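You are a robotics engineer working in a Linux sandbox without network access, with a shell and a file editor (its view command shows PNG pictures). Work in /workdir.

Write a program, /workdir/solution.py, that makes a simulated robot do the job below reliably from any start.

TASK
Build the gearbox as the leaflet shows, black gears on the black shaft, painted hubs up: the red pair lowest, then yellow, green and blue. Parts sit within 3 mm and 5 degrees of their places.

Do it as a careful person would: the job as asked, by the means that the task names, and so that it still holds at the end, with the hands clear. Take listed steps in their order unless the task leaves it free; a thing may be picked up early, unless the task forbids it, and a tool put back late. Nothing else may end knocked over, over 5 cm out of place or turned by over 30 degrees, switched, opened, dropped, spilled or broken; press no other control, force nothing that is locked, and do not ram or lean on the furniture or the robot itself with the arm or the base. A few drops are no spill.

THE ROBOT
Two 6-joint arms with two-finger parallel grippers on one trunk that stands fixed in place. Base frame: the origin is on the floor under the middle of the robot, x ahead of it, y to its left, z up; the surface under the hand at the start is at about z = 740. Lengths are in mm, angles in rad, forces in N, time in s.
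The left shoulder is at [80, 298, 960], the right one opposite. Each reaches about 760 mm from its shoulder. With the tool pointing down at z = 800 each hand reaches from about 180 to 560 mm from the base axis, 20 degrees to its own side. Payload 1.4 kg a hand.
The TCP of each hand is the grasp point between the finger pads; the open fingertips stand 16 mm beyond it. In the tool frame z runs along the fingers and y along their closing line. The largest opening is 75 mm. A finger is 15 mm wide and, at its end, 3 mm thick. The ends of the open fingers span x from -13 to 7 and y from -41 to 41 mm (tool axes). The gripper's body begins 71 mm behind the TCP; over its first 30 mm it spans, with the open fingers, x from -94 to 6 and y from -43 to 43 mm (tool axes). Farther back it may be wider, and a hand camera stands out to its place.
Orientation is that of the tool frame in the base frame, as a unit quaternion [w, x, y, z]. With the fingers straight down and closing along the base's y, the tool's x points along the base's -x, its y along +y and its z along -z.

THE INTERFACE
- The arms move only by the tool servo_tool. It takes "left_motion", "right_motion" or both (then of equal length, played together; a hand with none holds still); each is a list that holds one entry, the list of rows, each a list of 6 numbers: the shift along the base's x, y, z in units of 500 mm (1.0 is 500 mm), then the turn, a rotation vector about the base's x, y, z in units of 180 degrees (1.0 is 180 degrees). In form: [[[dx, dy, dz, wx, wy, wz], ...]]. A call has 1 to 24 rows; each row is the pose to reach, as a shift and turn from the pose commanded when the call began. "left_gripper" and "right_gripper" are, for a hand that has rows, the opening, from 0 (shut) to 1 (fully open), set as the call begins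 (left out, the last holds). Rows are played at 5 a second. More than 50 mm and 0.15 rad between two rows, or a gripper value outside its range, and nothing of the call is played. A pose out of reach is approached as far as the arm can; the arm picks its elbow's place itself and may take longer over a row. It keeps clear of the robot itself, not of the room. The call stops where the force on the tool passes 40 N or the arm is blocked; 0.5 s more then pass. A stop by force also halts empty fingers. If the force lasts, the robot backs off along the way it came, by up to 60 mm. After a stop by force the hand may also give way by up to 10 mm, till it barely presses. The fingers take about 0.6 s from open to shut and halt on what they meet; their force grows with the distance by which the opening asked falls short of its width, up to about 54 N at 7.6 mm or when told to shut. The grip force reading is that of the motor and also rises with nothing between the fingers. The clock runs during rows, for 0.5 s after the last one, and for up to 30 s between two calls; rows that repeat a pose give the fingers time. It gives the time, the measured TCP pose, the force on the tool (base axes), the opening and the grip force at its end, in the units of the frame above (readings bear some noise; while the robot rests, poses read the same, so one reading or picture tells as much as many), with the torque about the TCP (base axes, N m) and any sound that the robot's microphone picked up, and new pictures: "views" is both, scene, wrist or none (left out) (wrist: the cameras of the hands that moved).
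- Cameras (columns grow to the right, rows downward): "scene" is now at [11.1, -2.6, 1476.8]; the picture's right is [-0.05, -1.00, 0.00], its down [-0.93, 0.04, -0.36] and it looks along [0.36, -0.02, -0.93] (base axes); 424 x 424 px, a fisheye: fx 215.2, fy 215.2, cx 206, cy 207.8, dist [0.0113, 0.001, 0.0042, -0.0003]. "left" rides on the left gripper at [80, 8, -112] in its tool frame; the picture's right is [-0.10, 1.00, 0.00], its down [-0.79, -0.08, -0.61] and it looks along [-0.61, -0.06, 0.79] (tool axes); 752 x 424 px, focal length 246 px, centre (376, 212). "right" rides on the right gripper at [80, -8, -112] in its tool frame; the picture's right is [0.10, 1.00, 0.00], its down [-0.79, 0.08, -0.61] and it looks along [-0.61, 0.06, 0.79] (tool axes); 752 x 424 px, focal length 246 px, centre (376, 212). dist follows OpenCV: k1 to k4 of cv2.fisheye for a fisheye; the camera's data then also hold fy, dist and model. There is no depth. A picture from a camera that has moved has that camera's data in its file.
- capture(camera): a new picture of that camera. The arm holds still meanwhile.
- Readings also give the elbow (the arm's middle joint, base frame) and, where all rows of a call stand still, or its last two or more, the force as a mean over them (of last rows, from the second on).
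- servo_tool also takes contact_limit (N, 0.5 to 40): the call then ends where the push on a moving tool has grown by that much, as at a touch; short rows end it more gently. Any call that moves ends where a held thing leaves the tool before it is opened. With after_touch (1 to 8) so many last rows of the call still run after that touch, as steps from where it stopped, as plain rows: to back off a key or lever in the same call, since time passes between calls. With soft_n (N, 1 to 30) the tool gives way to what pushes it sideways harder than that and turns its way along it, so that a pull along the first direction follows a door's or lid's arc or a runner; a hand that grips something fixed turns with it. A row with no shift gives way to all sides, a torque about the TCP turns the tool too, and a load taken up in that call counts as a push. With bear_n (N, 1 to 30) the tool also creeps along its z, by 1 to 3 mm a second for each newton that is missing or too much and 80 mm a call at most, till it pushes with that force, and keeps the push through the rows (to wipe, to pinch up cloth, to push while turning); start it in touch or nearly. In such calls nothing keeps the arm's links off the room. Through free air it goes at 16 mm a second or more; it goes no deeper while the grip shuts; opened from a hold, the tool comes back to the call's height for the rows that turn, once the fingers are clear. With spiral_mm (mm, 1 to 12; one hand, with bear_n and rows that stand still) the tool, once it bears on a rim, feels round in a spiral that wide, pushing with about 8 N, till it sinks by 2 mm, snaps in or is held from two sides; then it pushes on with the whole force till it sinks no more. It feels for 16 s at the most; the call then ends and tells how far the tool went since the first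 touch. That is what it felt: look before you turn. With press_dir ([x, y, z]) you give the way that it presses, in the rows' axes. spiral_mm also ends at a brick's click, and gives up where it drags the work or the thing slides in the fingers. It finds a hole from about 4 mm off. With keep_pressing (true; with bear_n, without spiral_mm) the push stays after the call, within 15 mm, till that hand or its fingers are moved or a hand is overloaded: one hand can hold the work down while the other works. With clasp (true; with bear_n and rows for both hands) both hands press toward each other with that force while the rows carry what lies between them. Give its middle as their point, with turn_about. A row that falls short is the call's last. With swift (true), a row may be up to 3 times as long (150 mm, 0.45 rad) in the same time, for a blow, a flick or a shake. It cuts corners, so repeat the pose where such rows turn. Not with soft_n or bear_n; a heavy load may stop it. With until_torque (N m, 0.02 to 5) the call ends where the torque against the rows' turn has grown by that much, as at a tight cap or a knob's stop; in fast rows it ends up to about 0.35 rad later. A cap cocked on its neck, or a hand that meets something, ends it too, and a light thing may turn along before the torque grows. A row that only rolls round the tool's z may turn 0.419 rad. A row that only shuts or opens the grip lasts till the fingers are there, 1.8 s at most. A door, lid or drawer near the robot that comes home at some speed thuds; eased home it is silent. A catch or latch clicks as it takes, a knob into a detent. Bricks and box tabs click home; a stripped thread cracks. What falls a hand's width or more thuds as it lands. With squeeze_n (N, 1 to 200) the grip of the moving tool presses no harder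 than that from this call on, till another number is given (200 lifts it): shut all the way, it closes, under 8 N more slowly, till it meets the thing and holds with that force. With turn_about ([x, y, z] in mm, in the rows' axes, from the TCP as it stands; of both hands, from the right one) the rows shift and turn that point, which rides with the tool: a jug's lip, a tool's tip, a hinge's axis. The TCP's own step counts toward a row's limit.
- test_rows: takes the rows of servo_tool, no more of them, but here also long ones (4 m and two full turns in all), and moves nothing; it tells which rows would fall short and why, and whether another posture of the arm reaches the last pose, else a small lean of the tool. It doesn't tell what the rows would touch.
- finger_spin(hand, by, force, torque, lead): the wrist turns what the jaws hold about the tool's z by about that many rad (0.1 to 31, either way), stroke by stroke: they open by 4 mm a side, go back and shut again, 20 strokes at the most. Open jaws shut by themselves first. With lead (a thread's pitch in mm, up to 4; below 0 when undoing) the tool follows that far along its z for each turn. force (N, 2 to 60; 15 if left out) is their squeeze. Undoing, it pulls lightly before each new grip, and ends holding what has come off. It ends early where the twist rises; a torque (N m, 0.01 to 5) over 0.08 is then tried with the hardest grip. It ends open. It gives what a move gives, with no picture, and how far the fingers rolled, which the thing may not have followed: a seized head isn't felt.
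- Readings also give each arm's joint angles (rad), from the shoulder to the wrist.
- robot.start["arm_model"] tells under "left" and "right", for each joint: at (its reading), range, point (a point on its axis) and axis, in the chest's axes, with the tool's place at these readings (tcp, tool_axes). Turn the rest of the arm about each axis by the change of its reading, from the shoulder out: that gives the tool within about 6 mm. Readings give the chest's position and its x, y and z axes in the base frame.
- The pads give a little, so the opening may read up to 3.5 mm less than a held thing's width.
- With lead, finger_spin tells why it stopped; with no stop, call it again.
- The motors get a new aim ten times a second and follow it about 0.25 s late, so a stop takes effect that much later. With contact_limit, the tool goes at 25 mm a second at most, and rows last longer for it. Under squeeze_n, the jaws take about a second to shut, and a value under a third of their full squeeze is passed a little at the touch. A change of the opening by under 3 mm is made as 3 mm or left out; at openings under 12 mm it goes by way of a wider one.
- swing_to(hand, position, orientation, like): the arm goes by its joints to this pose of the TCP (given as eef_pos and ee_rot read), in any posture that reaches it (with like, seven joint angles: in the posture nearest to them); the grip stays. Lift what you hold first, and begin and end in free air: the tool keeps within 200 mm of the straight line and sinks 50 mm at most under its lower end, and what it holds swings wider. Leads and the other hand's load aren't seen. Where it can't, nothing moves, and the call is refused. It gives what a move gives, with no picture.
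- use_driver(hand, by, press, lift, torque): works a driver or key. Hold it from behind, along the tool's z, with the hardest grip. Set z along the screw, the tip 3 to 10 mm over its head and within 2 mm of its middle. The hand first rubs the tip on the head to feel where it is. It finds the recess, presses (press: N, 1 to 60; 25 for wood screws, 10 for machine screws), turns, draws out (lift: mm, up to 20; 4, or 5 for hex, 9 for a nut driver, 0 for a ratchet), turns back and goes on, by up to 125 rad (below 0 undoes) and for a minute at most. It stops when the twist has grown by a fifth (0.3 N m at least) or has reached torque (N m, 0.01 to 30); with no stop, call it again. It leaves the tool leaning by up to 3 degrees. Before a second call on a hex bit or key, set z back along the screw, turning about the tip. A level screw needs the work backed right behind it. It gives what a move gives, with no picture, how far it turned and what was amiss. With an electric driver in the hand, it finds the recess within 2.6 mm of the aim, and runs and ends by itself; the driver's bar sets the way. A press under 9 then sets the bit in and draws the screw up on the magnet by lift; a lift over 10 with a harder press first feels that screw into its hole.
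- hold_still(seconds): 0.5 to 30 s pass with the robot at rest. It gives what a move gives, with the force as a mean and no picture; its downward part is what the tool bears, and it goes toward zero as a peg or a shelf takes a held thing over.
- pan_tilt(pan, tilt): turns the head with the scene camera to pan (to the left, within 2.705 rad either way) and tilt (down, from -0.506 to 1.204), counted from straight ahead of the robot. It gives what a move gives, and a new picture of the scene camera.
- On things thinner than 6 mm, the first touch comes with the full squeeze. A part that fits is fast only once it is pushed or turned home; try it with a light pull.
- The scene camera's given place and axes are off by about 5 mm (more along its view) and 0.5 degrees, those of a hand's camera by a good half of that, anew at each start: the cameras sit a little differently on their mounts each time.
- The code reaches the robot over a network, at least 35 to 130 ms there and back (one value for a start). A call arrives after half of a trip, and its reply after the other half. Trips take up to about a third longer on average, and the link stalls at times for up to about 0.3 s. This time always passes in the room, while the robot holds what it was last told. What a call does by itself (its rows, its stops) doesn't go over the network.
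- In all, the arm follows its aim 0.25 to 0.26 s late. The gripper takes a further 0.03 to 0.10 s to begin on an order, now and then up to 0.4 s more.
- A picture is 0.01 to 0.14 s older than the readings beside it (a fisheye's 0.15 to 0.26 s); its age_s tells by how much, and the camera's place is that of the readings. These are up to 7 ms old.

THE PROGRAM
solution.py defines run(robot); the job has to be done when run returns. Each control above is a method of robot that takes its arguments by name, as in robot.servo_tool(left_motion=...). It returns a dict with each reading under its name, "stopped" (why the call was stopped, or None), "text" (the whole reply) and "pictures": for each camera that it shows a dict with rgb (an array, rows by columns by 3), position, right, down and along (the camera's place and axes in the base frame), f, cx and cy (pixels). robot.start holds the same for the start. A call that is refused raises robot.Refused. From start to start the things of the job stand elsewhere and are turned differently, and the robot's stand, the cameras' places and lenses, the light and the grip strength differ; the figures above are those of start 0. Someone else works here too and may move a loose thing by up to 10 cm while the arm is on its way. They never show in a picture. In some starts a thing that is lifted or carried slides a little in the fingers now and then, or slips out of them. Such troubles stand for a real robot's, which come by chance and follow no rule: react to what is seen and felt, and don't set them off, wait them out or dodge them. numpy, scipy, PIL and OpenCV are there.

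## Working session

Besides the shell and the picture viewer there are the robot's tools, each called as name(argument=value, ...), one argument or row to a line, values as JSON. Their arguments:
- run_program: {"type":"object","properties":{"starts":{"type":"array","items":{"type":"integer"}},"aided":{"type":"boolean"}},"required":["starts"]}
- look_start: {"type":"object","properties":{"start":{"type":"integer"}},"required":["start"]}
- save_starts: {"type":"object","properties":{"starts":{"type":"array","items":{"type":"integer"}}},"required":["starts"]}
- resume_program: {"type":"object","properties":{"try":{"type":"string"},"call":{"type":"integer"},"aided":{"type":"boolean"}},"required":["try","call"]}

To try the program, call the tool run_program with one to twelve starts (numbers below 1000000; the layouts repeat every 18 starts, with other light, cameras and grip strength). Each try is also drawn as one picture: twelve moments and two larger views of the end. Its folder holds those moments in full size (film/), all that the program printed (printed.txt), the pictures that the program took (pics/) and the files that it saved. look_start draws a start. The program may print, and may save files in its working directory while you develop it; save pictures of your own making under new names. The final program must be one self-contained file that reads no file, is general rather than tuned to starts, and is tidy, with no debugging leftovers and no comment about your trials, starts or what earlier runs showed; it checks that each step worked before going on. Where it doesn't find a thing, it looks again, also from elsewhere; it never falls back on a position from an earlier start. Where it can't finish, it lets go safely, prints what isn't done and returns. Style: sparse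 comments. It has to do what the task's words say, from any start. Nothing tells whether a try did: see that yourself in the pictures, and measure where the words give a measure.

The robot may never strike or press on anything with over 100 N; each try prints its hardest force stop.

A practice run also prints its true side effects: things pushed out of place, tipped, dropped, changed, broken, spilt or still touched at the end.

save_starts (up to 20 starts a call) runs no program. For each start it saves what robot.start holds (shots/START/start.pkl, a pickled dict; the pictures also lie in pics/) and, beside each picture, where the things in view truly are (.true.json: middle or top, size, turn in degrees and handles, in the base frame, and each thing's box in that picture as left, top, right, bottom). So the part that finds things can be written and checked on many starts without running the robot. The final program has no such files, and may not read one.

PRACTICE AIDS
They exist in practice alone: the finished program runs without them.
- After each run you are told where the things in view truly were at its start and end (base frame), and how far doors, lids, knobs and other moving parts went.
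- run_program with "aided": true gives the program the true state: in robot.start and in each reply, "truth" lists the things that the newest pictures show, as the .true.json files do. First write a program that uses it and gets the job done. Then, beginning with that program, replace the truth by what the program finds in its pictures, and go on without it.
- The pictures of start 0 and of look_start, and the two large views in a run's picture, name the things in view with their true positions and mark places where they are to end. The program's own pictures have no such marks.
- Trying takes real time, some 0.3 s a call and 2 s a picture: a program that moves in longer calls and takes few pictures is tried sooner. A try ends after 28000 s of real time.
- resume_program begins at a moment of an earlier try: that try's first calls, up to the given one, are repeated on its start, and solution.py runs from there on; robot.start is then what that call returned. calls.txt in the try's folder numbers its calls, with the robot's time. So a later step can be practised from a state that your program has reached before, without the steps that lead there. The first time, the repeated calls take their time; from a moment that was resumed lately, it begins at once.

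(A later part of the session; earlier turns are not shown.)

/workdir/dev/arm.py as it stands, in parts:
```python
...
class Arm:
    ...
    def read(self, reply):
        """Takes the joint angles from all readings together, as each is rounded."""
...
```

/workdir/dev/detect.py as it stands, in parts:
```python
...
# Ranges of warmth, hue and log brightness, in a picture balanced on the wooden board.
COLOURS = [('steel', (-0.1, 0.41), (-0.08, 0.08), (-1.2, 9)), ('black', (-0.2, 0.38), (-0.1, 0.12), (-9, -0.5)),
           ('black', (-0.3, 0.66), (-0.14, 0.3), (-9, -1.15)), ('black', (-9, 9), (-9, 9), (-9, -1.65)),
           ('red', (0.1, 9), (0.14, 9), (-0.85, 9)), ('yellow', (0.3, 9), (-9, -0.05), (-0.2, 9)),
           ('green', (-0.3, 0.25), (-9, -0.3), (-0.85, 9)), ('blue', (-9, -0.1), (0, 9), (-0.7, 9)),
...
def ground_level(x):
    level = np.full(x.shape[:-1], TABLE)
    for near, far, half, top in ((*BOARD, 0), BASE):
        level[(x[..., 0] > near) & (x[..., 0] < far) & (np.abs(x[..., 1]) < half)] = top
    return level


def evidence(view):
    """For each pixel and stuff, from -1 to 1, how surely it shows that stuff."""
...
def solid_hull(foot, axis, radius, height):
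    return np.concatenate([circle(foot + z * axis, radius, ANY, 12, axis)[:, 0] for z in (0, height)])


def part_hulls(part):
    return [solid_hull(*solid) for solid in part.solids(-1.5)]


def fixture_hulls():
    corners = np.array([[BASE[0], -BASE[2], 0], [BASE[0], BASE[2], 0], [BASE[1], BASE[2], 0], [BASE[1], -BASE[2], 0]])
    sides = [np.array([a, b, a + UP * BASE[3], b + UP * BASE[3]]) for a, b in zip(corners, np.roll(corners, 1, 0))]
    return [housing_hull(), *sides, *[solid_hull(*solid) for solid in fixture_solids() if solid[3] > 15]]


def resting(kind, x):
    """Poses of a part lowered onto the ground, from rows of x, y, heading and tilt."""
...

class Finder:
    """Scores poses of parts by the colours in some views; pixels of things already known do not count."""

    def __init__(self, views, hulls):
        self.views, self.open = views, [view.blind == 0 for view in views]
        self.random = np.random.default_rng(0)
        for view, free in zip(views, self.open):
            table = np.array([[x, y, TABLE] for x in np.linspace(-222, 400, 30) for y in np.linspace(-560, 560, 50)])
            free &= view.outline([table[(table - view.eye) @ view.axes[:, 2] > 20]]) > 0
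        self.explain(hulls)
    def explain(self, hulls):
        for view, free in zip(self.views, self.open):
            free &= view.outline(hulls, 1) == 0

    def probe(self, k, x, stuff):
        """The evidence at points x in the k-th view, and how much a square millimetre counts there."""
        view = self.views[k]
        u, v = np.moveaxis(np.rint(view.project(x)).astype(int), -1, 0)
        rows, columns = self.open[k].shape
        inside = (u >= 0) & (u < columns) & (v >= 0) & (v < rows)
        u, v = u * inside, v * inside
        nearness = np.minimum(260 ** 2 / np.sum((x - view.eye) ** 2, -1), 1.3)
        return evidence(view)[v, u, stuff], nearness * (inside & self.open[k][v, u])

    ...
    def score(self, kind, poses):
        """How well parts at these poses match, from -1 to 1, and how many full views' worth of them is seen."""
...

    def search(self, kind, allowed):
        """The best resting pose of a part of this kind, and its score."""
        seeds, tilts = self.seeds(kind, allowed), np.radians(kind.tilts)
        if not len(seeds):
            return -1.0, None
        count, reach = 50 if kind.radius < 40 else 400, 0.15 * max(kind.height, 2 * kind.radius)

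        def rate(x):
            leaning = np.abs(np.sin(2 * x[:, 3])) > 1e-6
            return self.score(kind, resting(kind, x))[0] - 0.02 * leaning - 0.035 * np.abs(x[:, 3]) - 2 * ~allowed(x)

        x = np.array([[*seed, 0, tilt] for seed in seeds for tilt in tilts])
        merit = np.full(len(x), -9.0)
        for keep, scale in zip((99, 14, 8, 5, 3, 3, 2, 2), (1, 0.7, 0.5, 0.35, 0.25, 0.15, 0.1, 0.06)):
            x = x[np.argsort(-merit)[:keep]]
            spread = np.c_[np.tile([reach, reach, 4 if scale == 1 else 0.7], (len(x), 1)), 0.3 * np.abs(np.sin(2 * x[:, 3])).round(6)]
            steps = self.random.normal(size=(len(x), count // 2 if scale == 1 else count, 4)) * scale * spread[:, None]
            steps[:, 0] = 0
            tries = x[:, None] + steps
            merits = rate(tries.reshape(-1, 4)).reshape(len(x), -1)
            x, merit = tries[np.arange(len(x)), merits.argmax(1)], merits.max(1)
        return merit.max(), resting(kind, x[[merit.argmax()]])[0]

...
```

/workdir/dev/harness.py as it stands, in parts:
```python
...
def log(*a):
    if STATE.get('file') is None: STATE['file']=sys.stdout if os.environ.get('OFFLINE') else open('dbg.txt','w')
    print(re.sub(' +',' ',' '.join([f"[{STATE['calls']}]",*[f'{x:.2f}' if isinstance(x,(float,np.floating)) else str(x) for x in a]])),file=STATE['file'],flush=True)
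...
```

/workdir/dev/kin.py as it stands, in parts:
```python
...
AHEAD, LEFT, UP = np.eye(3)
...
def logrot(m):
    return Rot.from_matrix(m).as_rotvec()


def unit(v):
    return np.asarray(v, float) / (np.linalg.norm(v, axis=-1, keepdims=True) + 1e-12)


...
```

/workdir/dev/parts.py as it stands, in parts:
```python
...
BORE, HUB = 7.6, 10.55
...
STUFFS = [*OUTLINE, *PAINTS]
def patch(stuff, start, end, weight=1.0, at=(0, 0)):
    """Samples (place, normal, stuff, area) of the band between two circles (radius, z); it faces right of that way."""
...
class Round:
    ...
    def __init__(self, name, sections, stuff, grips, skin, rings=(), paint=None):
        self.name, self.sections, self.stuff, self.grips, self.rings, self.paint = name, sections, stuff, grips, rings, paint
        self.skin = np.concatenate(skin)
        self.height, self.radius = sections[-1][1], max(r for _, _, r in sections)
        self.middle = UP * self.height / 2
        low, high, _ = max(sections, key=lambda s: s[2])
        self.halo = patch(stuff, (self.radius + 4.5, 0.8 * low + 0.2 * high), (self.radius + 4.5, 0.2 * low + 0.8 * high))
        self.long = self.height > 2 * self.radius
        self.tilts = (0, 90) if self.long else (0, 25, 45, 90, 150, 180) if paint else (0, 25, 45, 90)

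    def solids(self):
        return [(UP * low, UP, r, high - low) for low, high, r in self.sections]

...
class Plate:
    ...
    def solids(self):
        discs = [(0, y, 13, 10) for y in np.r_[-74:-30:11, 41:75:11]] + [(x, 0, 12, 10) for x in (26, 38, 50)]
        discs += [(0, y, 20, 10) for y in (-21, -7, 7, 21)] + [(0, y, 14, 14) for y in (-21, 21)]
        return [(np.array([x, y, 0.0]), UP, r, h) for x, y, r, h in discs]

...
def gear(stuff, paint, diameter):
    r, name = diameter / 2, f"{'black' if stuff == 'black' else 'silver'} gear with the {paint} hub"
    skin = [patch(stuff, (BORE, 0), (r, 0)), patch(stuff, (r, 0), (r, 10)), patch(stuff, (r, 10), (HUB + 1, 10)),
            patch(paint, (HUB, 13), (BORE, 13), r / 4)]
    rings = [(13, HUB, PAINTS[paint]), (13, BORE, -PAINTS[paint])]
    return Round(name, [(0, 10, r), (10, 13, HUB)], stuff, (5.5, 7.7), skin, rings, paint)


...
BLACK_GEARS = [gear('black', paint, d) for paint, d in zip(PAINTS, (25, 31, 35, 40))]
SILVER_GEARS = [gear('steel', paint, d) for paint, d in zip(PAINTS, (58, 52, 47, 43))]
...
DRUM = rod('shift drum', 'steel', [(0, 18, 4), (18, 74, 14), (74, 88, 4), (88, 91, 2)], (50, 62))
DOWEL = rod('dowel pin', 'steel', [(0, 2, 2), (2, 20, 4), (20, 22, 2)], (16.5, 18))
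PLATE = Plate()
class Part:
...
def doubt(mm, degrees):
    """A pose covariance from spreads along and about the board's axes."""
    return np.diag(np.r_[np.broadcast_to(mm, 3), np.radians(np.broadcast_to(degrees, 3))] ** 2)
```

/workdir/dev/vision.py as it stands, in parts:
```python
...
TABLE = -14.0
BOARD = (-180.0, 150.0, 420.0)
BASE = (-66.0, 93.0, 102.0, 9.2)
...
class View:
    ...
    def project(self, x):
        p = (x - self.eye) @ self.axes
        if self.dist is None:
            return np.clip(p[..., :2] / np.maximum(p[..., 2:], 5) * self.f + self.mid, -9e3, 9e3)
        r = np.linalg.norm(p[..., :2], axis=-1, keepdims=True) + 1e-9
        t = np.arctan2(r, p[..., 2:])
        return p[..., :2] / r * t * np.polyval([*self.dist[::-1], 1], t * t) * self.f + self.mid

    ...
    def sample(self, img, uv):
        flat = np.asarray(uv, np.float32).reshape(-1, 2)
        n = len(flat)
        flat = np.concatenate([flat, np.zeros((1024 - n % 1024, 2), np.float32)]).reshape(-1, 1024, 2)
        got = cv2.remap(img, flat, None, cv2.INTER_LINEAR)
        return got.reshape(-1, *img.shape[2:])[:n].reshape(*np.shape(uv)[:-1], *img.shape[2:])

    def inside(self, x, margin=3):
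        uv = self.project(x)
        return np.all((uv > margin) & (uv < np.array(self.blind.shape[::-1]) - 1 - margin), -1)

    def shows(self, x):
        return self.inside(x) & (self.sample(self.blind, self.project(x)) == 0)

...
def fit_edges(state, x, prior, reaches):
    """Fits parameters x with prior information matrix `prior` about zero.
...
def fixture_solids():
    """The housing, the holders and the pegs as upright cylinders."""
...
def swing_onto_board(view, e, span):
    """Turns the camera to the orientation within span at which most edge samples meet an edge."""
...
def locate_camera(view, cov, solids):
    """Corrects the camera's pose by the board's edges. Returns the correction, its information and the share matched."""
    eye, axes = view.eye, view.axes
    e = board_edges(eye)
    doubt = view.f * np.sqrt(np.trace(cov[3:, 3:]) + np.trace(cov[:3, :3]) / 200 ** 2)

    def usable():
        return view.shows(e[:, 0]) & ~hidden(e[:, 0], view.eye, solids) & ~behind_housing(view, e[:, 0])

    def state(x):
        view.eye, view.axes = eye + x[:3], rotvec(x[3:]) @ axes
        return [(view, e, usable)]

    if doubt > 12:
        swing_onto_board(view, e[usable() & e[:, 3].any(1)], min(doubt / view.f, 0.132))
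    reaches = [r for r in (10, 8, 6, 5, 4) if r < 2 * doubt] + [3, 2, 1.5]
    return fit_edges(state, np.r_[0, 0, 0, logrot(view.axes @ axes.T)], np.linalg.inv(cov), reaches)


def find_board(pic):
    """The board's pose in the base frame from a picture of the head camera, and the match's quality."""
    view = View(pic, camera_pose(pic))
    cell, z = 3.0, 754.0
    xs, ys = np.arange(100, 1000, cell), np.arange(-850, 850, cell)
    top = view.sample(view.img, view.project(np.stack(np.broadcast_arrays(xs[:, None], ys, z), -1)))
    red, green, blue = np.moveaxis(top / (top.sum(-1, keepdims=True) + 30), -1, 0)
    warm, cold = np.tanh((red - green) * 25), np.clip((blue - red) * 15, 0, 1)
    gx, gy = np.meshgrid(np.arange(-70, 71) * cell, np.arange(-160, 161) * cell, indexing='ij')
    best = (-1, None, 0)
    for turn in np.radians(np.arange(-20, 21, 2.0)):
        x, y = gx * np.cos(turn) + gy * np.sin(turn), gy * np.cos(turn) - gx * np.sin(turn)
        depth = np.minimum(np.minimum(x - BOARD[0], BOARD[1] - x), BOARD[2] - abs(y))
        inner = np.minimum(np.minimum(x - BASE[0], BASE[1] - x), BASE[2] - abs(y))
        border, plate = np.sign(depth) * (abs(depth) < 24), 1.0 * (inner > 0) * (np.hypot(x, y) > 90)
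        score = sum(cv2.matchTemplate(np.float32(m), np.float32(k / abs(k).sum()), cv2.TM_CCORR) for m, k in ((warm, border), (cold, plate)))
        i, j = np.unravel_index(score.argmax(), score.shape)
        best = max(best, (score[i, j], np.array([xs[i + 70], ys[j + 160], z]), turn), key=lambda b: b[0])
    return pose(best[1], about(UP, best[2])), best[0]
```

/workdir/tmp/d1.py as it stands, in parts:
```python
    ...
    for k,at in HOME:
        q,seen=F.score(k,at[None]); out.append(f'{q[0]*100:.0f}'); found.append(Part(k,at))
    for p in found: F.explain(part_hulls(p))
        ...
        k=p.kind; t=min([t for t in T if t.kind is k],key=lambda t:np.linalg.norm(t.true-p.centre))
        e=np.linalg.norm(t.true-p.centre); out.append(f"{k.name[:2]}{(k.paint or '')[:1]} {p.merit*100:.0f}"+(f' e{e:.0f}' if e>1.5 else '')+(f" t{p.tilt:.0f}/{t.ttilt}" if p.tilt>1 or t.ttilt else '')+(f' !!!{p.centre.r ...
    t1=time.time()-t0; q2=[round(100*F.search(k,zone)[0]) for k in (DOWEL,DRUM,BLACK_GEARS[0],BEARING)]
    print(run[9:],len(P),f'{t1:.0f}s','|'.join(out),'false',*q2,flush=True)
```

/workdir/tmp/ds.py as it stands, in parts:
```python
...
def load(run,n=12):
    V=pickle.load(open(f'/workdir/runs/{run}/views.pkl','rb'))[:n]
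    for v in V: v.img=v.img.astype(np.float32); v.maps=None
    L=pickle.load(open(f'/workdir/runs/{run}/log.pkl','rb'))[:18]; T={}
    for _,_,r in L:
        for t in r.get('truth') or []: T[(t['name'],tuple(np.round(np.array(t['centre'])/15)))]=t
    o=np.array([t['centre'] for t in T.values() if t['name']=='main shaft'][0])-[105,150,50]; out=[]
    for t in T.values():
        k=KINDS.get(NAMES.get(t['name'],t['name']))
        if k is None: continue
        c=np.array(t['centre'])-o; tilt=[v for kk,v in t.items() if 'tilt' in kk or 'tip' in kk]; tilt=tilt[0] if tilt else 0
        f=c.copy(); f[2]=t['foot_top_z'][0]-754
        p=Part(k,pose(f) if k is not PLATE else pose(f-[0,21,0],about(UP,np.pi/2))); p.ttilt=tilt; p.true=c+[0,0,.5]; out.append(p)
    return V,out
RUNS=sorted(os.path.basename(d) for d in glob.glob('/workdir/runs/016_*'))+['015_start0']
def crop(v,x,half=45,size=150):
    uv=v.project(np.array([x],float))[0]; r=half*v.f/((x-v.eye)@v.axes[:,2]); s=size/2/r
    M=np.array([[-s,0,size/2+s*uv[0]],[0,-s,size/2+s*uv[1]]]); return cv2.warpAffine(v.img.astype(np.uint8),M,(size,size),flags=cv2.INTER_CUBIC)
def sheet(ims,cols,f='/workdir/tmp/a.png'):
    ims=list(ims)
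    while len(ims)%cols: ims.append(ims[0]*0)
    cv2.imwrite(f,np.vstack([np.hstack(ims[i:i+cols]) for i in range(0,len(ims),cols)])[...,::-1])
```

View /workdir/tmp/a.png

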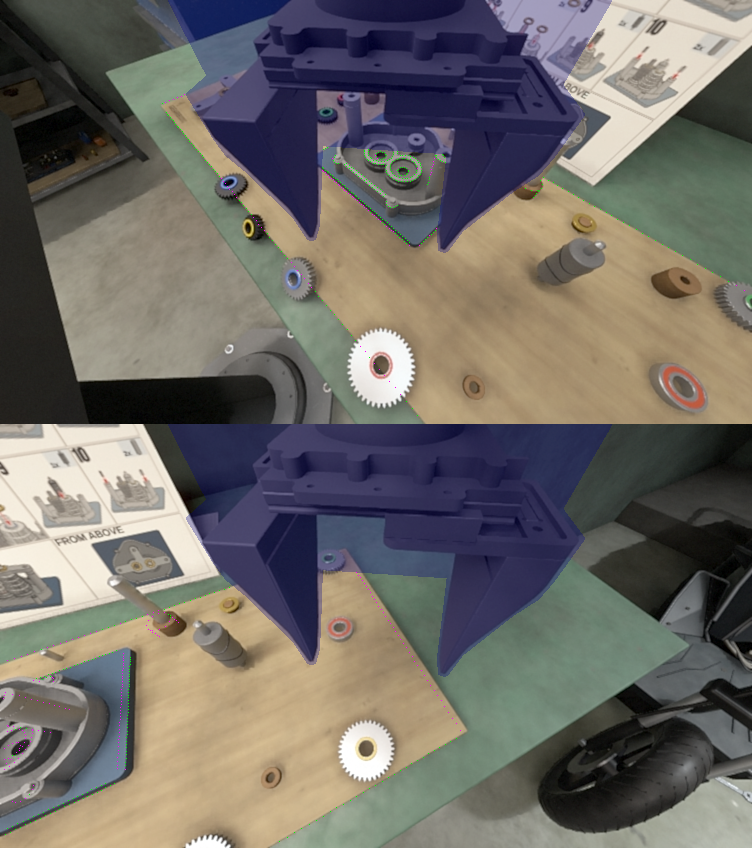

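```bash
cd /workdir; sed -i '/matplotlib/d; /^fig,ax/d; /^plt\./d; /scatter/d' tmp/r2.py; cat >> tmp/r2.py <<'E'
    q5=np.degrees(Q[:,4])
    for a,b in ((50,80),(80,86),(86,89),(89,91),(91,94),(94,100),(100,130)):
        k=(q5>a)&(q5<=b)
        if k.any(): print(a,b,out[k,4].round(1))
E
python tmp/r2.py
```

```text
left 52 [0.07 0.1  0.16 0.13 0.07 0.04]
50 80 [ 0.1  0.1  0.1  0.1  0.  -0.  -0.  -0.   0.1  0. ]
80 86 [0.1 0.2 0.  0.  0.  0.1]
86 89 [-0.  -0.   0.  -0.   0.1 -0.   0.  -0.   0.   0.  -0.1 -0.  -0.   0.1 -0.   0.  -0.   0.  -0.   0.1]
89 91 [-0.1 -0.1 -0.1 -0.  -0.1 -0.3 -0.1 -0.1 -0.1 -0.1]
91 94 [-0.  0. -0. -0.]
94 100 [-0. -0.]
right 29 [0.05 0.08 0.15 0.12 0.06 0.05]
50 80 [-0.  -0.  -0.   0.1  0.1  0.1  0.   0.   0.1]
80 86 [-0.1 -0.  -0. ]
86 89 [-0.  -0.  -0.   0.1  0.1  0.1 -0. ]
89 91 [-0.1 -0.1  0.  -0. ]
91 94 [-0. -0.]
94 100 [-0.1 -0.   0.   0. ]
```

```bash
cd /workdir; python - <<'E'
import re
s=open('dev/vision.py').read()
old=s[s.index("    if doubt > 12:\n        swing_onto_board"):s.index("def find_board(pic)")]
new='''    best = (None, None, -1.0)
    for spread in (cov, cov + np.diag(np.r_[4, 4, 4, [0.02] * 3] ** 2)):
        state(np.zeros(6))
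        blur = view.f * np.sqrt(np.trace(spread[3:, 3:]) + np.trace(spread[:3, :3]) / 200 ** 2)
        if blur > 12:
            swing_onto_board(view, e[usable() & e[:, 3].any(1)], min(blur / view.f, 0.132))
        reaches = [r for r in (10, 8, 6, 5, 4) if r < 2 * blur] + [3, 2, 1.5]
        found = fit_edges(state, np.r_[0, 0, 0, logrot(view.axes @ axes.T)], np.linalg.inv(spread), reaches)
        best = found if found[2] > best[2] + 0.06 else best
        if best[2] > 0.72:
            break
    state(best[0])
    return best


'''
s=s.replace(old,new).replace("    doubt = view.f * np.sqrt(np.trace(cov[3:, 3:]) + np.trace(cov[:3, :3]) / 200 ** 2)\n","")
open('dev/vision.py','w').write(s)
s=open('tmp/ds.py').read()
s=s.replace("    for v in V: v.img=v.img.astype(np.float32); v.maps=None\n","    for v in V:\n        v.img=v.img.astype(np.float32); v.maps=None\n        if v.share<.7: locate_camera(v,doubt(1,.2),fixture_solids())\n")
open('tmp/ds.py','w').write(s)
E
cat > tmp/c1.py <<'E'
import sys; sys.path.insert(0,'/workdir/tmp')
from ds import *
ims=[]
for run in RUNS:
    V,T=load(run)
    for t in T:
        if t.ttilt>60 or (t.true[2]<5 and t.kind is DOWEL) or (t.kind is DRUM and run.endswith('34')):
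            print(run,t.kind.name,t.true.round(),t.ttilt)
            vs=sorted([v for v in V if v.shows(t.true[None])[0]],key=lambda v:np.linalg.norm(v.eye-t.true))[:2]
            ims+=[crop(v,t.true,30 if t.kind is not DRUM else 55,170) for v in vs]
sheet(ims,7)
E
python tmp/c1.py
```

```text
016_start19 dowel pin [-194. -248.   -2.] 0
016_start19 black gear with the red hub [-88. 432.  -2.] 90
016_start21 black gear with the red hub [-213.  243.   -8.] 180
016_start21 dowel pin [ 154. -282.   -2.] 0
016_start24 dowel pin [ 157. -315.   -2.] 0
016_start27 black gear with the red hub [-217.  232.   -8.] 180
016_start34 shift drum [ 156. -304.   32.] 0
```

View /workdir/tmp/a.png

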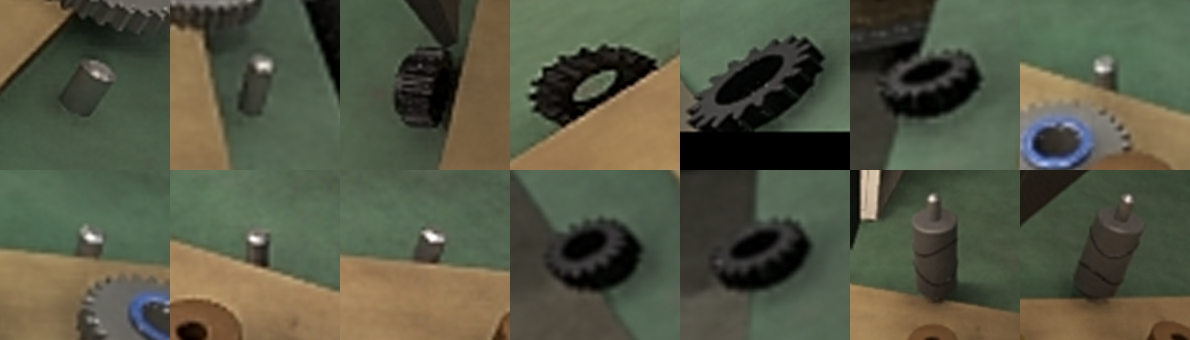

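```bash
cd /workdir; python - <<'E'
s=open('dev/detect.py').read()
s=s.replace('''class Finder:
''','''def tipped(kind, x):
    """Rows of x, y, heading and tilt, with the flat discs among them tipped over any edge that they overhang."""
    x, lean = x.copy(), np.radians(np.arange(70, 3, -1.0))
    flat = np.abs(np.sin(x[:, 3])) < 1e-6
    for near, far, half, step in ((*BOARD, -TABLE), BASE):
        out = x[:, :2] - np.clip(x[:, :2], [near, -half], [far, half])
        beyond = np.linalg.norm(out, axis=1)
        overhang = (step / np.sin(lean) - kind.radius) * np.cos(lean) + 5 * np.sin(lean)
        tilt = np.interp(beyond, overhang, lean)
        rows = flat & (beyond > 0) & (beyond < kind.radius * np.cos(tilt) + 1)
        x[rows, 2], x[rows, 3] = np.arctan2(out[rows, 1], out[rows, 0]), x[rows, 3] + tilt[rows]
    return x


class Finder:
''')
old=s[s.index("    def search(self, kind, allowed):"):]
new='''    def search(self, kind, allowed, seeds=()):
        """The best resting pose of a part of this kind, and its score."""
        seeds = np.r_[self.seeds(kind, allowed), np.reshape(seeds, (-1, 2))]
        if not len(seeds):
            return -1.0, None
        count, reach = 50 if kind.radius < 40 else 400, 0.15 * max(kind.height, 2 * kind.radius)

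        def poses(x):
            return resting(kind, x if kind.long or kind is PLATE else tipped(kind, x))

        def rate(x):
            odd = 0.1 * (np.abs(np.sin(2 * x[:, 3])) > 1e-6) + (0.15 if kind is DOWEL else 0.04) * (x[:, 3] != 0)
            return self.score(kind, poses(x))[0] - odd - 2 * ~allowed(x)

        x = np.array([[*seed, 0, tilt] for seed in seeds for tilt in np.radians(kind.tilts)])
        merit = np.full(len(x), -9.0)
        for keep, scale in zip((199, 16, 10, 6, 4, 3, 2, 2), (1, 0.7, 0.5, 0.35, 0.25, 0.15, 0.1, 0.06)):
            x = x[np.argsort(-merit)[:keep]]
            spread = np.c_[np.tile([reach, reach, 4 if scale == 1 else 0.7], (len(x), 1)), 0.3 * np.abs(np.sin(2 * x[:, 3])).round(6)]
            steps = self.random.normal(size=(len(x), count // 2 if scale == 1 else count, 4)) * scale * spread[:, None]
            steps[:, 0] = 0
            tries = x[:, None] + steps
            merits = rate(tries.reshape(-1, 4)).reshape(len(x), -1)
            x, merit = tries[np.arange(len(x)), merits.argmax(1)], merits.max(1)
        return merit.max(), poses(x[[merit.argmax()]])[0]

    def find(self, kinds, allowed):
        """A part for each of these kinds that shows well enough, the surest first."""
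        out, best = [], [(*self.search(kind, allowed), kind) for kind in kinds]
        while best:
            best.sort(key=lambda b: b[0] + 0.1 * np.log(b[2].skin[:, 7].sum()))
            merit, at, kind = best.pop()
            if merit > 0.05 and self.score(kind, at[None])[0][0] < merit - 0.03:
                best.append((*self.search(kind, allowed), kind))
            elif merit > 0.05:
                out.append(Part(kind, at))
                out[-1].merit = merit  # DBG
                self.explain(part_hulls(out[-1]))
        return out
'''
s=s.replace(old,new).replace("part.solids(-1.5)","part.solids(-2.5)")
open('dev/detect.py','w').write(s)
s=open('dev/parts.py').read()
s=s.replace("(0, 90) if self.long else (0, 25, 45, 90, 150, 180) if paint else (0, 25, 45, 90)","(0, 90) if self.long else (0, 35, 90, 145, 180) if paint else (0, 35, 90)")
open('dev/parts.py','w').write(s)
E
(python tmp/d1.py 19 20 21 22 23 24 27 > tmp/o1.txt 2>&1 & python tmp/d1.py 29 30 31 33 34 0 > tmp/o2.txt 2>&1; wait; cat tmp/o1.txt tmp/o2.txt)
```

```text
19 13 21s 46|47|54|52|64|sir 77|sib 60 t25/27|ba 66|ba 66|siy 54|blb 54|sh 42 e3|bly 51|sig 34 e12 t40/25 !!![ 152. -339.    7.]|do 49|blg 30 e3 t180/0|blr 30 t90/90|do 24 e325 t90/0 !!![ 88. -66.  13.] false 17 0 8 -5
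20 13 18s 38|45|55|56|62|sib 71|sir 65|ba 70|sh 55|blr 68|siy 53|sig 54|blg 50|bly 49|ba 48 t4/0|blb 37 t26/27|do 55 e2|do 40 false 28 0 2 -15
21 13 19s 31|52|58|54|59|sir 77|siy 78|ba 72|sib 64|ba 66|blb 60|sh 53|bly 53|sig 54 t23/25|blr 30 e2 t180/180|do 39 e2|blg 49|do 26 e141 t90/0 !!![88. 73. 13.] false 25 -1 6 -30
22 13 18s 46|43|46|42|61|sh 64|sir 62|sig 60|ba 66|ba 64 t37/40|blb 54|siy 50 e2 t149/32|blr 63|sib 44 e4 t155/24|bly 48|do 55|do 49|blg 65 false 28 2 6 -22
23 13 18s 38|48|56|53|61|sh 73|sir 69|ba 77|siy 61|ba 67|sib 61 t36/39|blg 59|blb 56|blr 61|sig 39 e2|bly 33 e2 t37/45|do 47|do 34 false 26 1 1 -39
24 13 17s 41|47|58|51|65|sir 78|siy 69|sh 63 e2|ba 65|ba 65|sib 58 t29/31|blg 60|blr 59|blb 47 e2 t31/36|sig 54|bly 48|do 33 e2|do 26 e243 t90/0 !!![ 87. -83.  13.] false 22 1 7 -8
27 13 19s 42|51|59|61|61|siy 69|sir 67|sh 64|sib 63|ba 66|blb 61|ba 59|sig 51 t180/0|blg 54|bly 50|do 50|do 50|blr 25 t180/180 false 27 0 5 3
29 13 18s 48|46|60|58|62|sir 67 t24/25|sh 67 e2|siy 66 t26/27|sib 67|ba 67|blr 66|blb 54|bly 54|blg 50|ba 50 e2 t55/52|sig 37 e2|do 57 e2|do 57 false 15 -8 3 -14
30 13 20s 28|47|53|56|66|sir 68 t21/22|sib 70|sh 64|siy 65|ba 74|blb 61|ba 65|sig 53 t31/35|blg 52|bly 52|blr 52|do 62|do 33 false 15 0 6 -17
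31 13 18s 29|49|56|56|66|sir 75|siy 74|sig 73|sib 71|ba 72|ba 72|blr 66|blg 58|blb 53 t32/37|sh 44 e5 !!![-165. -252.   46.]|bly 50|do 64|do 33 e2 false 14 4 7 -42
33 13 19s 37|45|59|57|64|siy 74|sh 69|sir 68|sig 65|sib 63|blb 63|ba 65|ba 59|blg 56|blr 58|bly 33 t40/45|do 40|do 30 false 21 0 4 -26
34 13 18s 39|51|57|63|61|sir 81|sib 76|siy 67|sig 69|blb 65|ba 65|ba 64|blg 56|bly 57|sh 45|blr 54|do 63|do 45 e2 false 22 3 4 -19
0 13 20s 35|37|60|59|65|sir 74|sib 77|siy 65|sig 66|sh 57|blr 64|blb 55|ba 58|ba 47|do 48 e2|bly 47|do 34|blg 36 false 20 -1 1 -20
```

```bash
cd /workdir; cat > tmp/c2.py <<'E'
import sys; sys.path.insert(0,'/workdir/tmp')
from ds import *
from detect import *
import copy
ims=[]
for st,what,stuff in ((19,(88,-66,13),'steel'),(19,BLACK_GEARS[2],'green'),(19,SILVER_GEARS[2],'green'),(22,SILVER_GEARS[1],'yellow'),(22,SILVER_GEARS[3],'blue'),(27,SILVER_GEARS[2],'green'),(19,(-194,-248,-2),'steel')):
    V,T=load(f'016_start{st}')
    x=np.array(what,float) if isinstance(what,tuple) else [t for t in T if t.kind is what][0].true
    vs=sorted([v for v in V if v.shows(x[None])[0]],key=lambda v:np.linalg.norm(v.eye-x))[:5]
    row=[]
    for v in vs:
        w=copy.copy(v); w.img=np.repeat((evidence(v)[...,STUFFS.index(stuff),None].astype(np.float32)+1)*127,3,-1)
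        row+=[crop(v,x,32,110),crop(w,x,32,110)]
    ims+=row+[row[0]*0]*(10-len(row))
sheet(ims,10)
E
python tmp/c2.py
```

```text
(no output)
```

View /workdir/tmp/a.png

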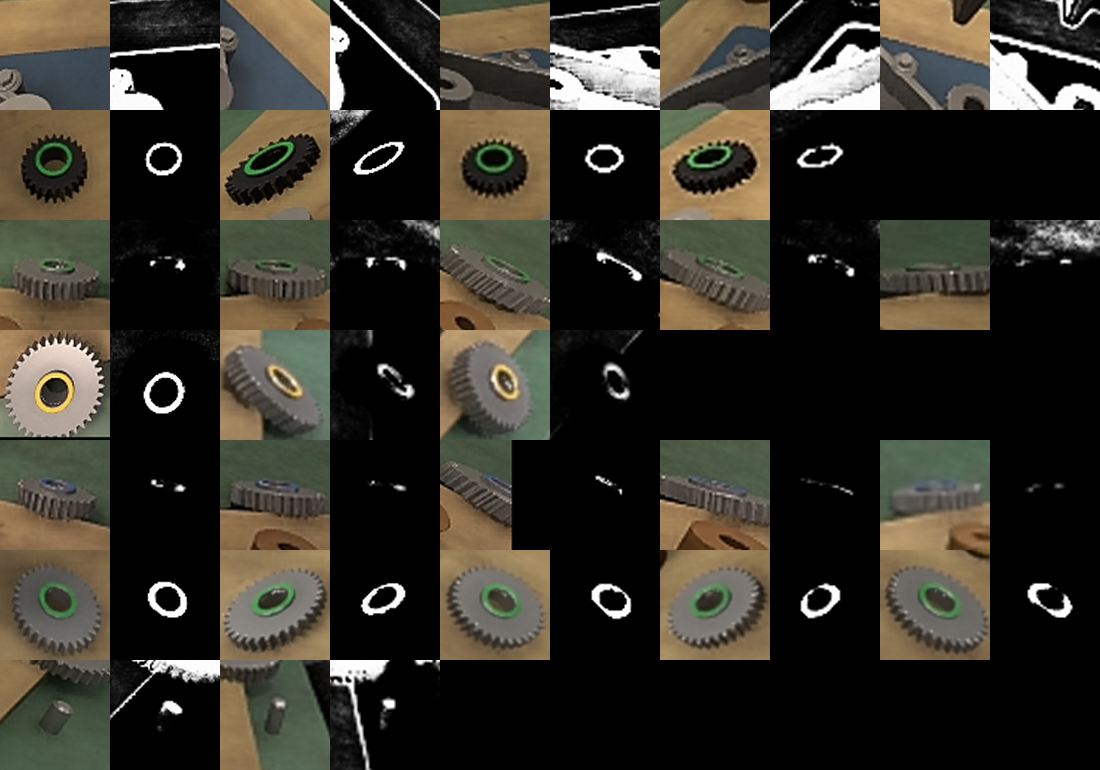

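```bash
cd /workdir; cat > tmp/c3.py <<'E'
import sys; sys.path.insert(0,'/workdir/tmp')
from ds import *
from detect import *
def traits(view):
    board = np.stack(np.meshgrid(np.arange(-175, 146, 8.0), np.arange(-415, 416, 8.0), 0.0), -1).reshape(-1, 3)
    wood = view.sample(view.img, view.project(board[view.shows(board) & (ground_level(board) == 0)]))
    wood = wood[wood[:, 0] > 1.25 * wood[:, 2]]
    c = view.img / np.float32(np.median(wood, 0) / [1.2, 1, 0.68])
    light = c.mean(-1) + np.float32(0.04)
    return np.stack([c @ np.float32([0.9, 0, -0.9]) / light, c @ np.float32([0.66, -1.11, 0.45]) / light, np.log(light)],-1)
for st in (19,21,24,34,30,33):
    V,T=load(f'016_start{st}')
    for t in T:
        if (t.kind is DOWEL and (t.true[2]<5 or st in(30,33))) or (t.kind is DRUM and st==34):
            for v in sorted([v for v in V if v.shows(t.true[None])[0]],key=lambda v:np.linalg.norm(v.eye-t.true))[:2]:
                tr=traits(v); o=unit((v.eye-t.true)*[1,1,0]); s=np.cross(o,UP); r=t.kind.radius
                x=np.array([t.true+o*r+UP*z for z in (2,4,6)]); g=np.array([t.true+UP*6+s*k*(r+5) for k in(1,-1)])
                print(st,t.kind.name[:5],t.true.round(),v.sample(tr,v.project(x)).mean(0),v.sample(tr,v.project(g)).mean(0))
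E
python tmp/c3.py
```

```text
19 dowel [-194. -248.   -2.] [ 0.1  -0.12 -0.54] [ 0.01 -0.27 -0.52]
19 dowel [-194. -248.   -2.] [ 0.12 -0.1  -0.54] [-0.01 -0.23 -0.36]
21 dowel [ 154. -282.   -2.] [ 0.36  0.   -0.69] [ 0.04 -0.28 -0.43]
21 dowel [ 154. -282.   -2.] [ 0.3  -0.01 -0.43] [ 0.   -0.3  -0.32]
24 dowel [ 157. -315.   -2.] [ 0.25  0.02 -0.8 ] [ 0.04 -0.27 -0.38]
24 dowel [ 157. -315.   -2.] [ 0.21 -0.01 -0.64] [ 0.02 -0.27 -0.31]
34 shift [ 156. -304.   32.] [ 0.21 -0.02 -0.84] [ 0.04 -0.26 -0.44]
34 shift [ 156. -304.   32.] [ 0.23 -0.02 -0.74] [ 0.05 -0.25 -0.43]
30 dowel [-86. 260.  12.] [ 0.28 -0.01 -0.34] [ 0.46 -0.01 -0.01]
30 dowel [-86. 260.  12.] [ 0.38 -0.01 -0.45] [ 0.46 -0.01  0.  ]
30 dowel [ 124. -270.   12.] [ 0.32 -0.01 -0.41] [ 0.47 -0.01 -0.03]
30 dowel [ 124. -270.   12.] [ 0.26 -0.03 -0.37] [ 0.44 -0.04 -0.14]
33 dowel [-85.  90.  12.] [ 0.27  0.   -0.44] [ 0.49  0.01 -0.37]
33 dowel [-85.  90.  12.] [ 0.37 -0.01 -0.51] [ 0.48 -0.01 -0.08]
33 dowel [-127.   21.   12.] [ 0.33 -0.02 -0.29] [ 0.48 -0.01 -0.01]
33 dowel [-127.   21.   12.] [ 0.38 -0.   -0.58] [ 0.47 -0.02  0.01]
```

```bash
cd /workdir; python - <<'E'
s=open('dev/detect.py').read()
s=s.replace("""COLOURS = [('steel', (-0.1, 0.41), (-0.08, 0.08), (-1.2, 9)), ('black', (-0.2, 0.38), (-0.1, 0.12), (-9, -0.5)),
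           ('black', (-0.3, 0.66), (-0.14, 0.3), (-9, -1.15)), ('black', (-9, 9), (-9, 9), (-9, -1.65)),
""","""COLOURS = [('steel', (-0.1, 0.41), (-0.08, 0.08), (-1.2, 9)), ('steel', (0.04, 0.24), (-0.155, 0), (-0.9, -0.25)),
           ('black', (-0.2, 0.38), (-0.1, 0.12), (-9, -0.5)), ('black', (-0.3, 0.66), (-0.14, 0.3), (-9, -1.15)),
           ('black', (-9, 9), (-9, 9), (-9, -1.65)),
""")
s=s.replace("""    sides = [np.array([a, b, a + UP * BASE[3], b + UP * BASE[3]]) for a, b in zip(corners, np.roll(corners, 1, 0))]
""","""    sides = [np.r_[solid_hull(a, UP, 2, BASE[3]), solid_hull(b, UP, 2, BASE[3])] for a, b in zip(corners, np.roll(corners, 1, 0))]
""")
s=s.replace("""        u, v = u * inside, v * inside
""","""        low = x[..., 2] < 0
        inside[low] &= ground_level(x[low] + (view.eye - x[low]) * x[low, 2:] / (x[low, 2:] - view.eye[2])) < 0
        u, v = u * inside, v * inside
""")
old=s[s.index("        x = np.array([[*seed, 0, tilt] for seed in seeds"):s.index("            spread = np.c_")]
new='''        x = np.array([[*seed, 0, tilt, tilt] for seed in seeds for tilt in np.radians(kind.tilts)])
        merit = np.full(len(x), -9.0)
        for keep, scale in zip((199, 14, 8, 5, 3, 2, 2, 1), (1, 0.7, 0.5, 0.35, 0.25, 0.15, 0.1, 0.06)):
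            order = np.argsort(-merit)
            x = x[np.union1d(order[:keep], order[x[order, 4] == 0][:keep // 3 + 1])]
'''
s=s.replace(old,new)
s=s.replace("""            spread = np.c_[np.tile([reach, reach, 4 if scale == 1 else 0.7], (len(x), 1)), 0.3 * np.abs(np.sin(2 * x[:, 3])).round(6)]
            steps = self.random.normal(size=(len(x), count // 2 if scale == 1 else count, 4)) * scale * spread[:, None]
""","""            spread = [reach, reach, 4 if scale == 1 else 0.7, 0, 0] + np.outer(slanting(x), [0, 0, 0, 0.3, 0])
            steps = self.random.normal(size=(len(x), count // 2 if scale == 1 else count, 5)) * scale * spread[:, None]
""").replace("tries.reshape(-1, 4)","tries.reshape(-1, 5)")
s=s.replace("""        def rate(x):
            odd = 0.1 * (np.abs(np.sin(2 * x[:, 3])) > 1e-6) + (0.15 if kind is DOWEL else 0.04) * (x[:, 3] != 0)
""","""        def slanting(x):
            return np.abs(np.sin(2 * x[:, 3])) > 1e-6

        def rate(x):
            odd = 0.1 * slanting(x) + (0.2 if kind is DOWEL else 0.06) * (x[:, 3] != 0)
""")
open('dev/detect.py','w').write(s)
s=open('dev/parts.py').read()
s=s.replace("""    skin = [patch(stuff, (BORE, 0), (r, 0)), patch(stuff, (r, 0), (r, 10)), patch(stuff, (r, 10), (HUB + 1, 10)),
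            patch(paint, (HUB, 13), (BORE, 13), r / 4)]""","""    skin = [patch(stuff, (BORE + 0.5, 0), (HUB, 0), r / 4), patch(stuff, (HUB, 0), (r, 0)), patch(stuff, (r, 0), (r, 10)),
            patch(stuff, (r, 10), (HUB + 1, 10)), patch(paint, (HUB, 13), (BORE, 13), r / 4)]""")
open('dev/parts.py','w').write(s)
E
sed -i 's/out.append(f"{k.name\[:2\]}{(k.paint or .."")\[:1\]} {p.merit\*100:.0f}"/&/' tmp/d1.py
python - <<'E'
s=open('/workdir/tmp/d1.py').read()
s=s.replace("e=np.linalg.norm(t.true-p.centre); out.append(","e=np.linalg.norm(t.true-p.centre)\n        if e>2.5 or p.merit<.4 or abs(p.tilt-t.ttilt)>5 or k is DOWEL: out.append(").replace("out.append(f'{q[0]*100:.0f}'); ","")
open('/workdir/tmp/d1.py','w').write(s)
E
(python tmp/d1.py 19 20 21 22 23 24 27 > tmp/o1.txt 2>&1 & python tmp/d1.py 29 30 31 33 34 0 > tmp/o2.txt 2>&1; wait; cat tmp/o1.txt tmp/o2.txt)
```

```text
19 13 22s blr 43 e6 t180/90 !!![-88. 433.  -7.]|sig 31 e8 t147/25 !!![ 154. -339.    4.]|do 49 e2|do 24 false 17 0 6 -2
20 13 21s blb 34 t25/27|do 53|do 39 false 0 0 2 -7
21 13 20s blr 31 e2 t180/180|do 40 e2|do 35 false 20 -6 4 2
22 13 22s sib 41 e3 t156/24|do 55|do 49 false 13 -10 6 2
23 13 16s sib 59 t33/39|bly 32 t38/45|do 47 e2|do 34 false 16 -15 2 3
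24 13 18s blb 44 e2 t31/36|do 40|do 34 e2 false 24 0 4 5
27 13 21s do 53|do 46|blr 19 e2 t180/180 false 25 1 5 8
29 13 21s sig 40 e2|do 60 e2|do 56 e2 false 14 0 3 -6
30 13 21s do 62|do 34 false 14 0 4 -5
31 13 20s do 64|do 33 e2 false 0 -17 4 -32
33 13 22s bly 32 t40/45|do 40|do 33 false 20 -19 2 3
34 13 21s do 64|do 46 e2 false 4 -1 3 -20
0 13 19s do 52 e2|do 35 e2|blg 36 false 8 0 2 -15
```

```bash
cd /workdir; ls runs/015_start0/pics | head -12; ls runs/015_start0/pics | wc -l; du -sh runs/015_start0/*| grep -v cp_; sed -n 1,12p runs/015_start0/calls.txt | cut -c1-150; grep -n "=====\|place \|plan " runs/015_start0/printed.txt | cut -c1-130 | head -70
```

```text
000_left.json
000_left.png
000_right.json
000_right.png
000_scene.json
000_scene.png
005_scene.json
005_scene.png
006_right.json
006_right.png
007_right.json
007_right.png
176
8.0K	runs/015_start0/calls.txt
2.0M	runs/015_start0/film
1.1M	runs/015_start0/film.png
82M	runs/015_start0/log.pkl
38M	runs/015_start0/pics
24K	runs/015_start0/printed.txt
4.0K	runs/015_start0/solution.py
103M	runs/015_start0/views.pkl
1 0.8 s servo_tool
2 3.1 s servo_tool
3 5.3 s servo_tool
4 6.6 s pan_tilt
5 11.6 s servo_tool
6 14.2 s servo_tool
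7 17.2 s servo_tool
8 20.8 s servo_tool
9 23.5 s servo_tool
10 26.5 s servo_tool
11 30.4 s servo_tool
12 34.5 s servo_tool
16:[17] ===== ball bearing [-171.   235.     5.5]
17:[17] plan left ball bearing 0.00 0.43 pitch 0.00
18:[17] plan right ball bearing 0.39 inf pitch 45.00
26:[23] place [2.58] [-0.  21.  25.5] [ 30.89  58.05  58.14  60.42  88.25 -98.39]
37:[33] ===== ball bearing [-171.   -76.     5.5]
38:[33] plan left ball bearing 0.00 1.15 pitch 0.00
39:[33] plan right ball bearing 1.31 inf pitch -40.00
47:[40] place [2.6] [  0.  -21.   25.5] [ 25.21  62.16  50.15  64.06  88.7  105.67]
60:[54] ===== black shaft [105. 150.  50.]
61:[54] plan left black shaft 0.08 0.08 pitch 30.00
69:[61] place [0.08] [-0. 21. 14.] [26.3  35.71 87.32 23.01 91.81  6.24]
80:[71] ===== silver shaft [ 105. -150.   47.]
81:[71] plan left silver shaft 0.40 0.30 pitch 60.00
82:[71] plan right silver shaft 0.16 0.11 pitch 35.00
92:[82] place [0.11] [  0. -21.  14.] [36.46 50.2  66.57 28.66 91.69  3.95]
103:[92] ===== black gear with the red hub [-62.  267.    6.5]
104:[92] plan left black gear with the red hub 0.08 0.35 pitch 30.00
112:[99] place [0.37] [-0.  21.  38.5] [ 20.99  46.65  77.97  34.72  63.34 -54.76]
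125:[111] ===== silver gear with the red hub [ -62.  -287.     6.5]
126:[111] plan left silver gear with the red hub 4.81 1.25 pitch 50.00
127:[111] plan right silver gear with the red hub 0.30 0.39 pitch 35.00
135:[119] place [0.39] [  0.  -21.   41.5] [ 31.78  56.24  62.79  31.83  67.25 -33.82]
147:[128] ===== black gear with the yellow hub [ 70.  321.    6.5]
148:[128] plan left black gear with the yellow hub 0.06 0.10 pitch 25.00
157:[138] place [0.13] [ 0.  21.  47.5] [ 22.99  46.23  75.97  36.32  70.88 -43.56]
169:[147] ===== silver gear with the yellow hub [  51.  -364.     6.5]
170:[147] plan right silver gear with the yellow hub 0.11 0.18 pitch 35.00
178:[155] place [0.19] [  0.  -21.   47.5] [ 31.83  56.22  61.31  33.57  67.31 -33.8 ]
191:[166] ===== black gear with the green hub [-166.   174.     6.5]
192:[166] plan left black gear with the green hub 0.04 0.08 pitch 20.00
193:[166] plan right black gear with the green hub 0.23 0.33 pitch 50.00
201:[174] place [0.08] [ 0.  21.  60.5] [ 24.71  47.76  69.03  42.65  77.3  -33.23]
213:[183] ===== silver gear with the green hub [  35.  -169.     6.5]
214:[183] plan left silver gear with the green hub 1.26 0.41 pitch 40.00
215:[183] plan right silver gear with the green hub 0.11 0.12 pitch 35.00
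223:[191] place [0.12] [  0.  -21.   60.5] [ 33.99  51.24  68.73  26.17  79.15 -14.28]
236:[202] ===== black gear with the blue hub [-142.    67.     6.5]
237:[202] plan left black gear with the blue hub 0.04 0.06 pitch 20.00
238:[202] plan right black gear with the blue hub 0.14 0.28 pitch 40.00
246:[210] place [0.06] [-0.  21.  73.5] [ 24.95  45.94  69.59  42.26  80.23 -23.02]
257:[217] ===== silver gear with the blue hub [-119.  -154.     6.5]
258:[217] plan left silver gear with the blue hub 0.06 0.09 pitch 25.00
259:[217] plan right silver gear with the blue hub 0.11 0.12 pitch 35.00
267:[224] place [0.09] [ -0.  -21.   73.5] [ 28.    47.06  68.66  38.78  75.52 -28.82]
280:[235] ===== thrust washer [105. 225.   9.]
281:[235] plan left thrust washer 0.06 0.12 pitch 25.00
289:[242] place [0.12] [-0.  21.  88.5] [25.44 39.73 79.17 32.   86.87 -3.21]
301:[251] ===== thrust washer [ 105. -225.    9.]
302:[251] plan right thrust washer 0.08 0.23 pitch 30.00
310:[258] place [0.19] [ -0.  -21.   88.5] [35.27 54.87 54.63 40.69 85.75 -5.45]
323:[269] ===== shift drum [-139.  -263.    45.5]
324:[269] plan left shift drum 0.11 0.11 pitch 35.00
325:[269] plan right shift drum 0.18 0.18 pitch 45.00
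335:[281] place [0.11] [49.8 -0.  16.2] [26.25 44.6  77.46 18.93 92.37  5.84]
347:[293] ===== dowel pin [-13. 230.  11.]
348:[293] plan left dowel pin 0.02 0.02 pitch 15.00
357:[302] place [0.02] [-0.  74.  79.8] [19.92 44.54 68.09 48.52 88.63  0.53]
368:[312] ===== dowel pin [ 137. -224.   11.]
369:[312] plan right dowel pin 0.14 0.11 pitch 35.00
379:[323] place [0.17] [  0.  -74.   81.8] [31.39 41.78 78.58 25.27 89.13  0.02]
389:[331] ===== end plate [-60. 330.  14.]
390:[331] plan left end plate 0.09 0.25 pitch 0.00
400:[342] place [0.25] [ 0.   0.  89.8] [ 20.59  46.98  65.    52.73  60.92 -66.14]
```

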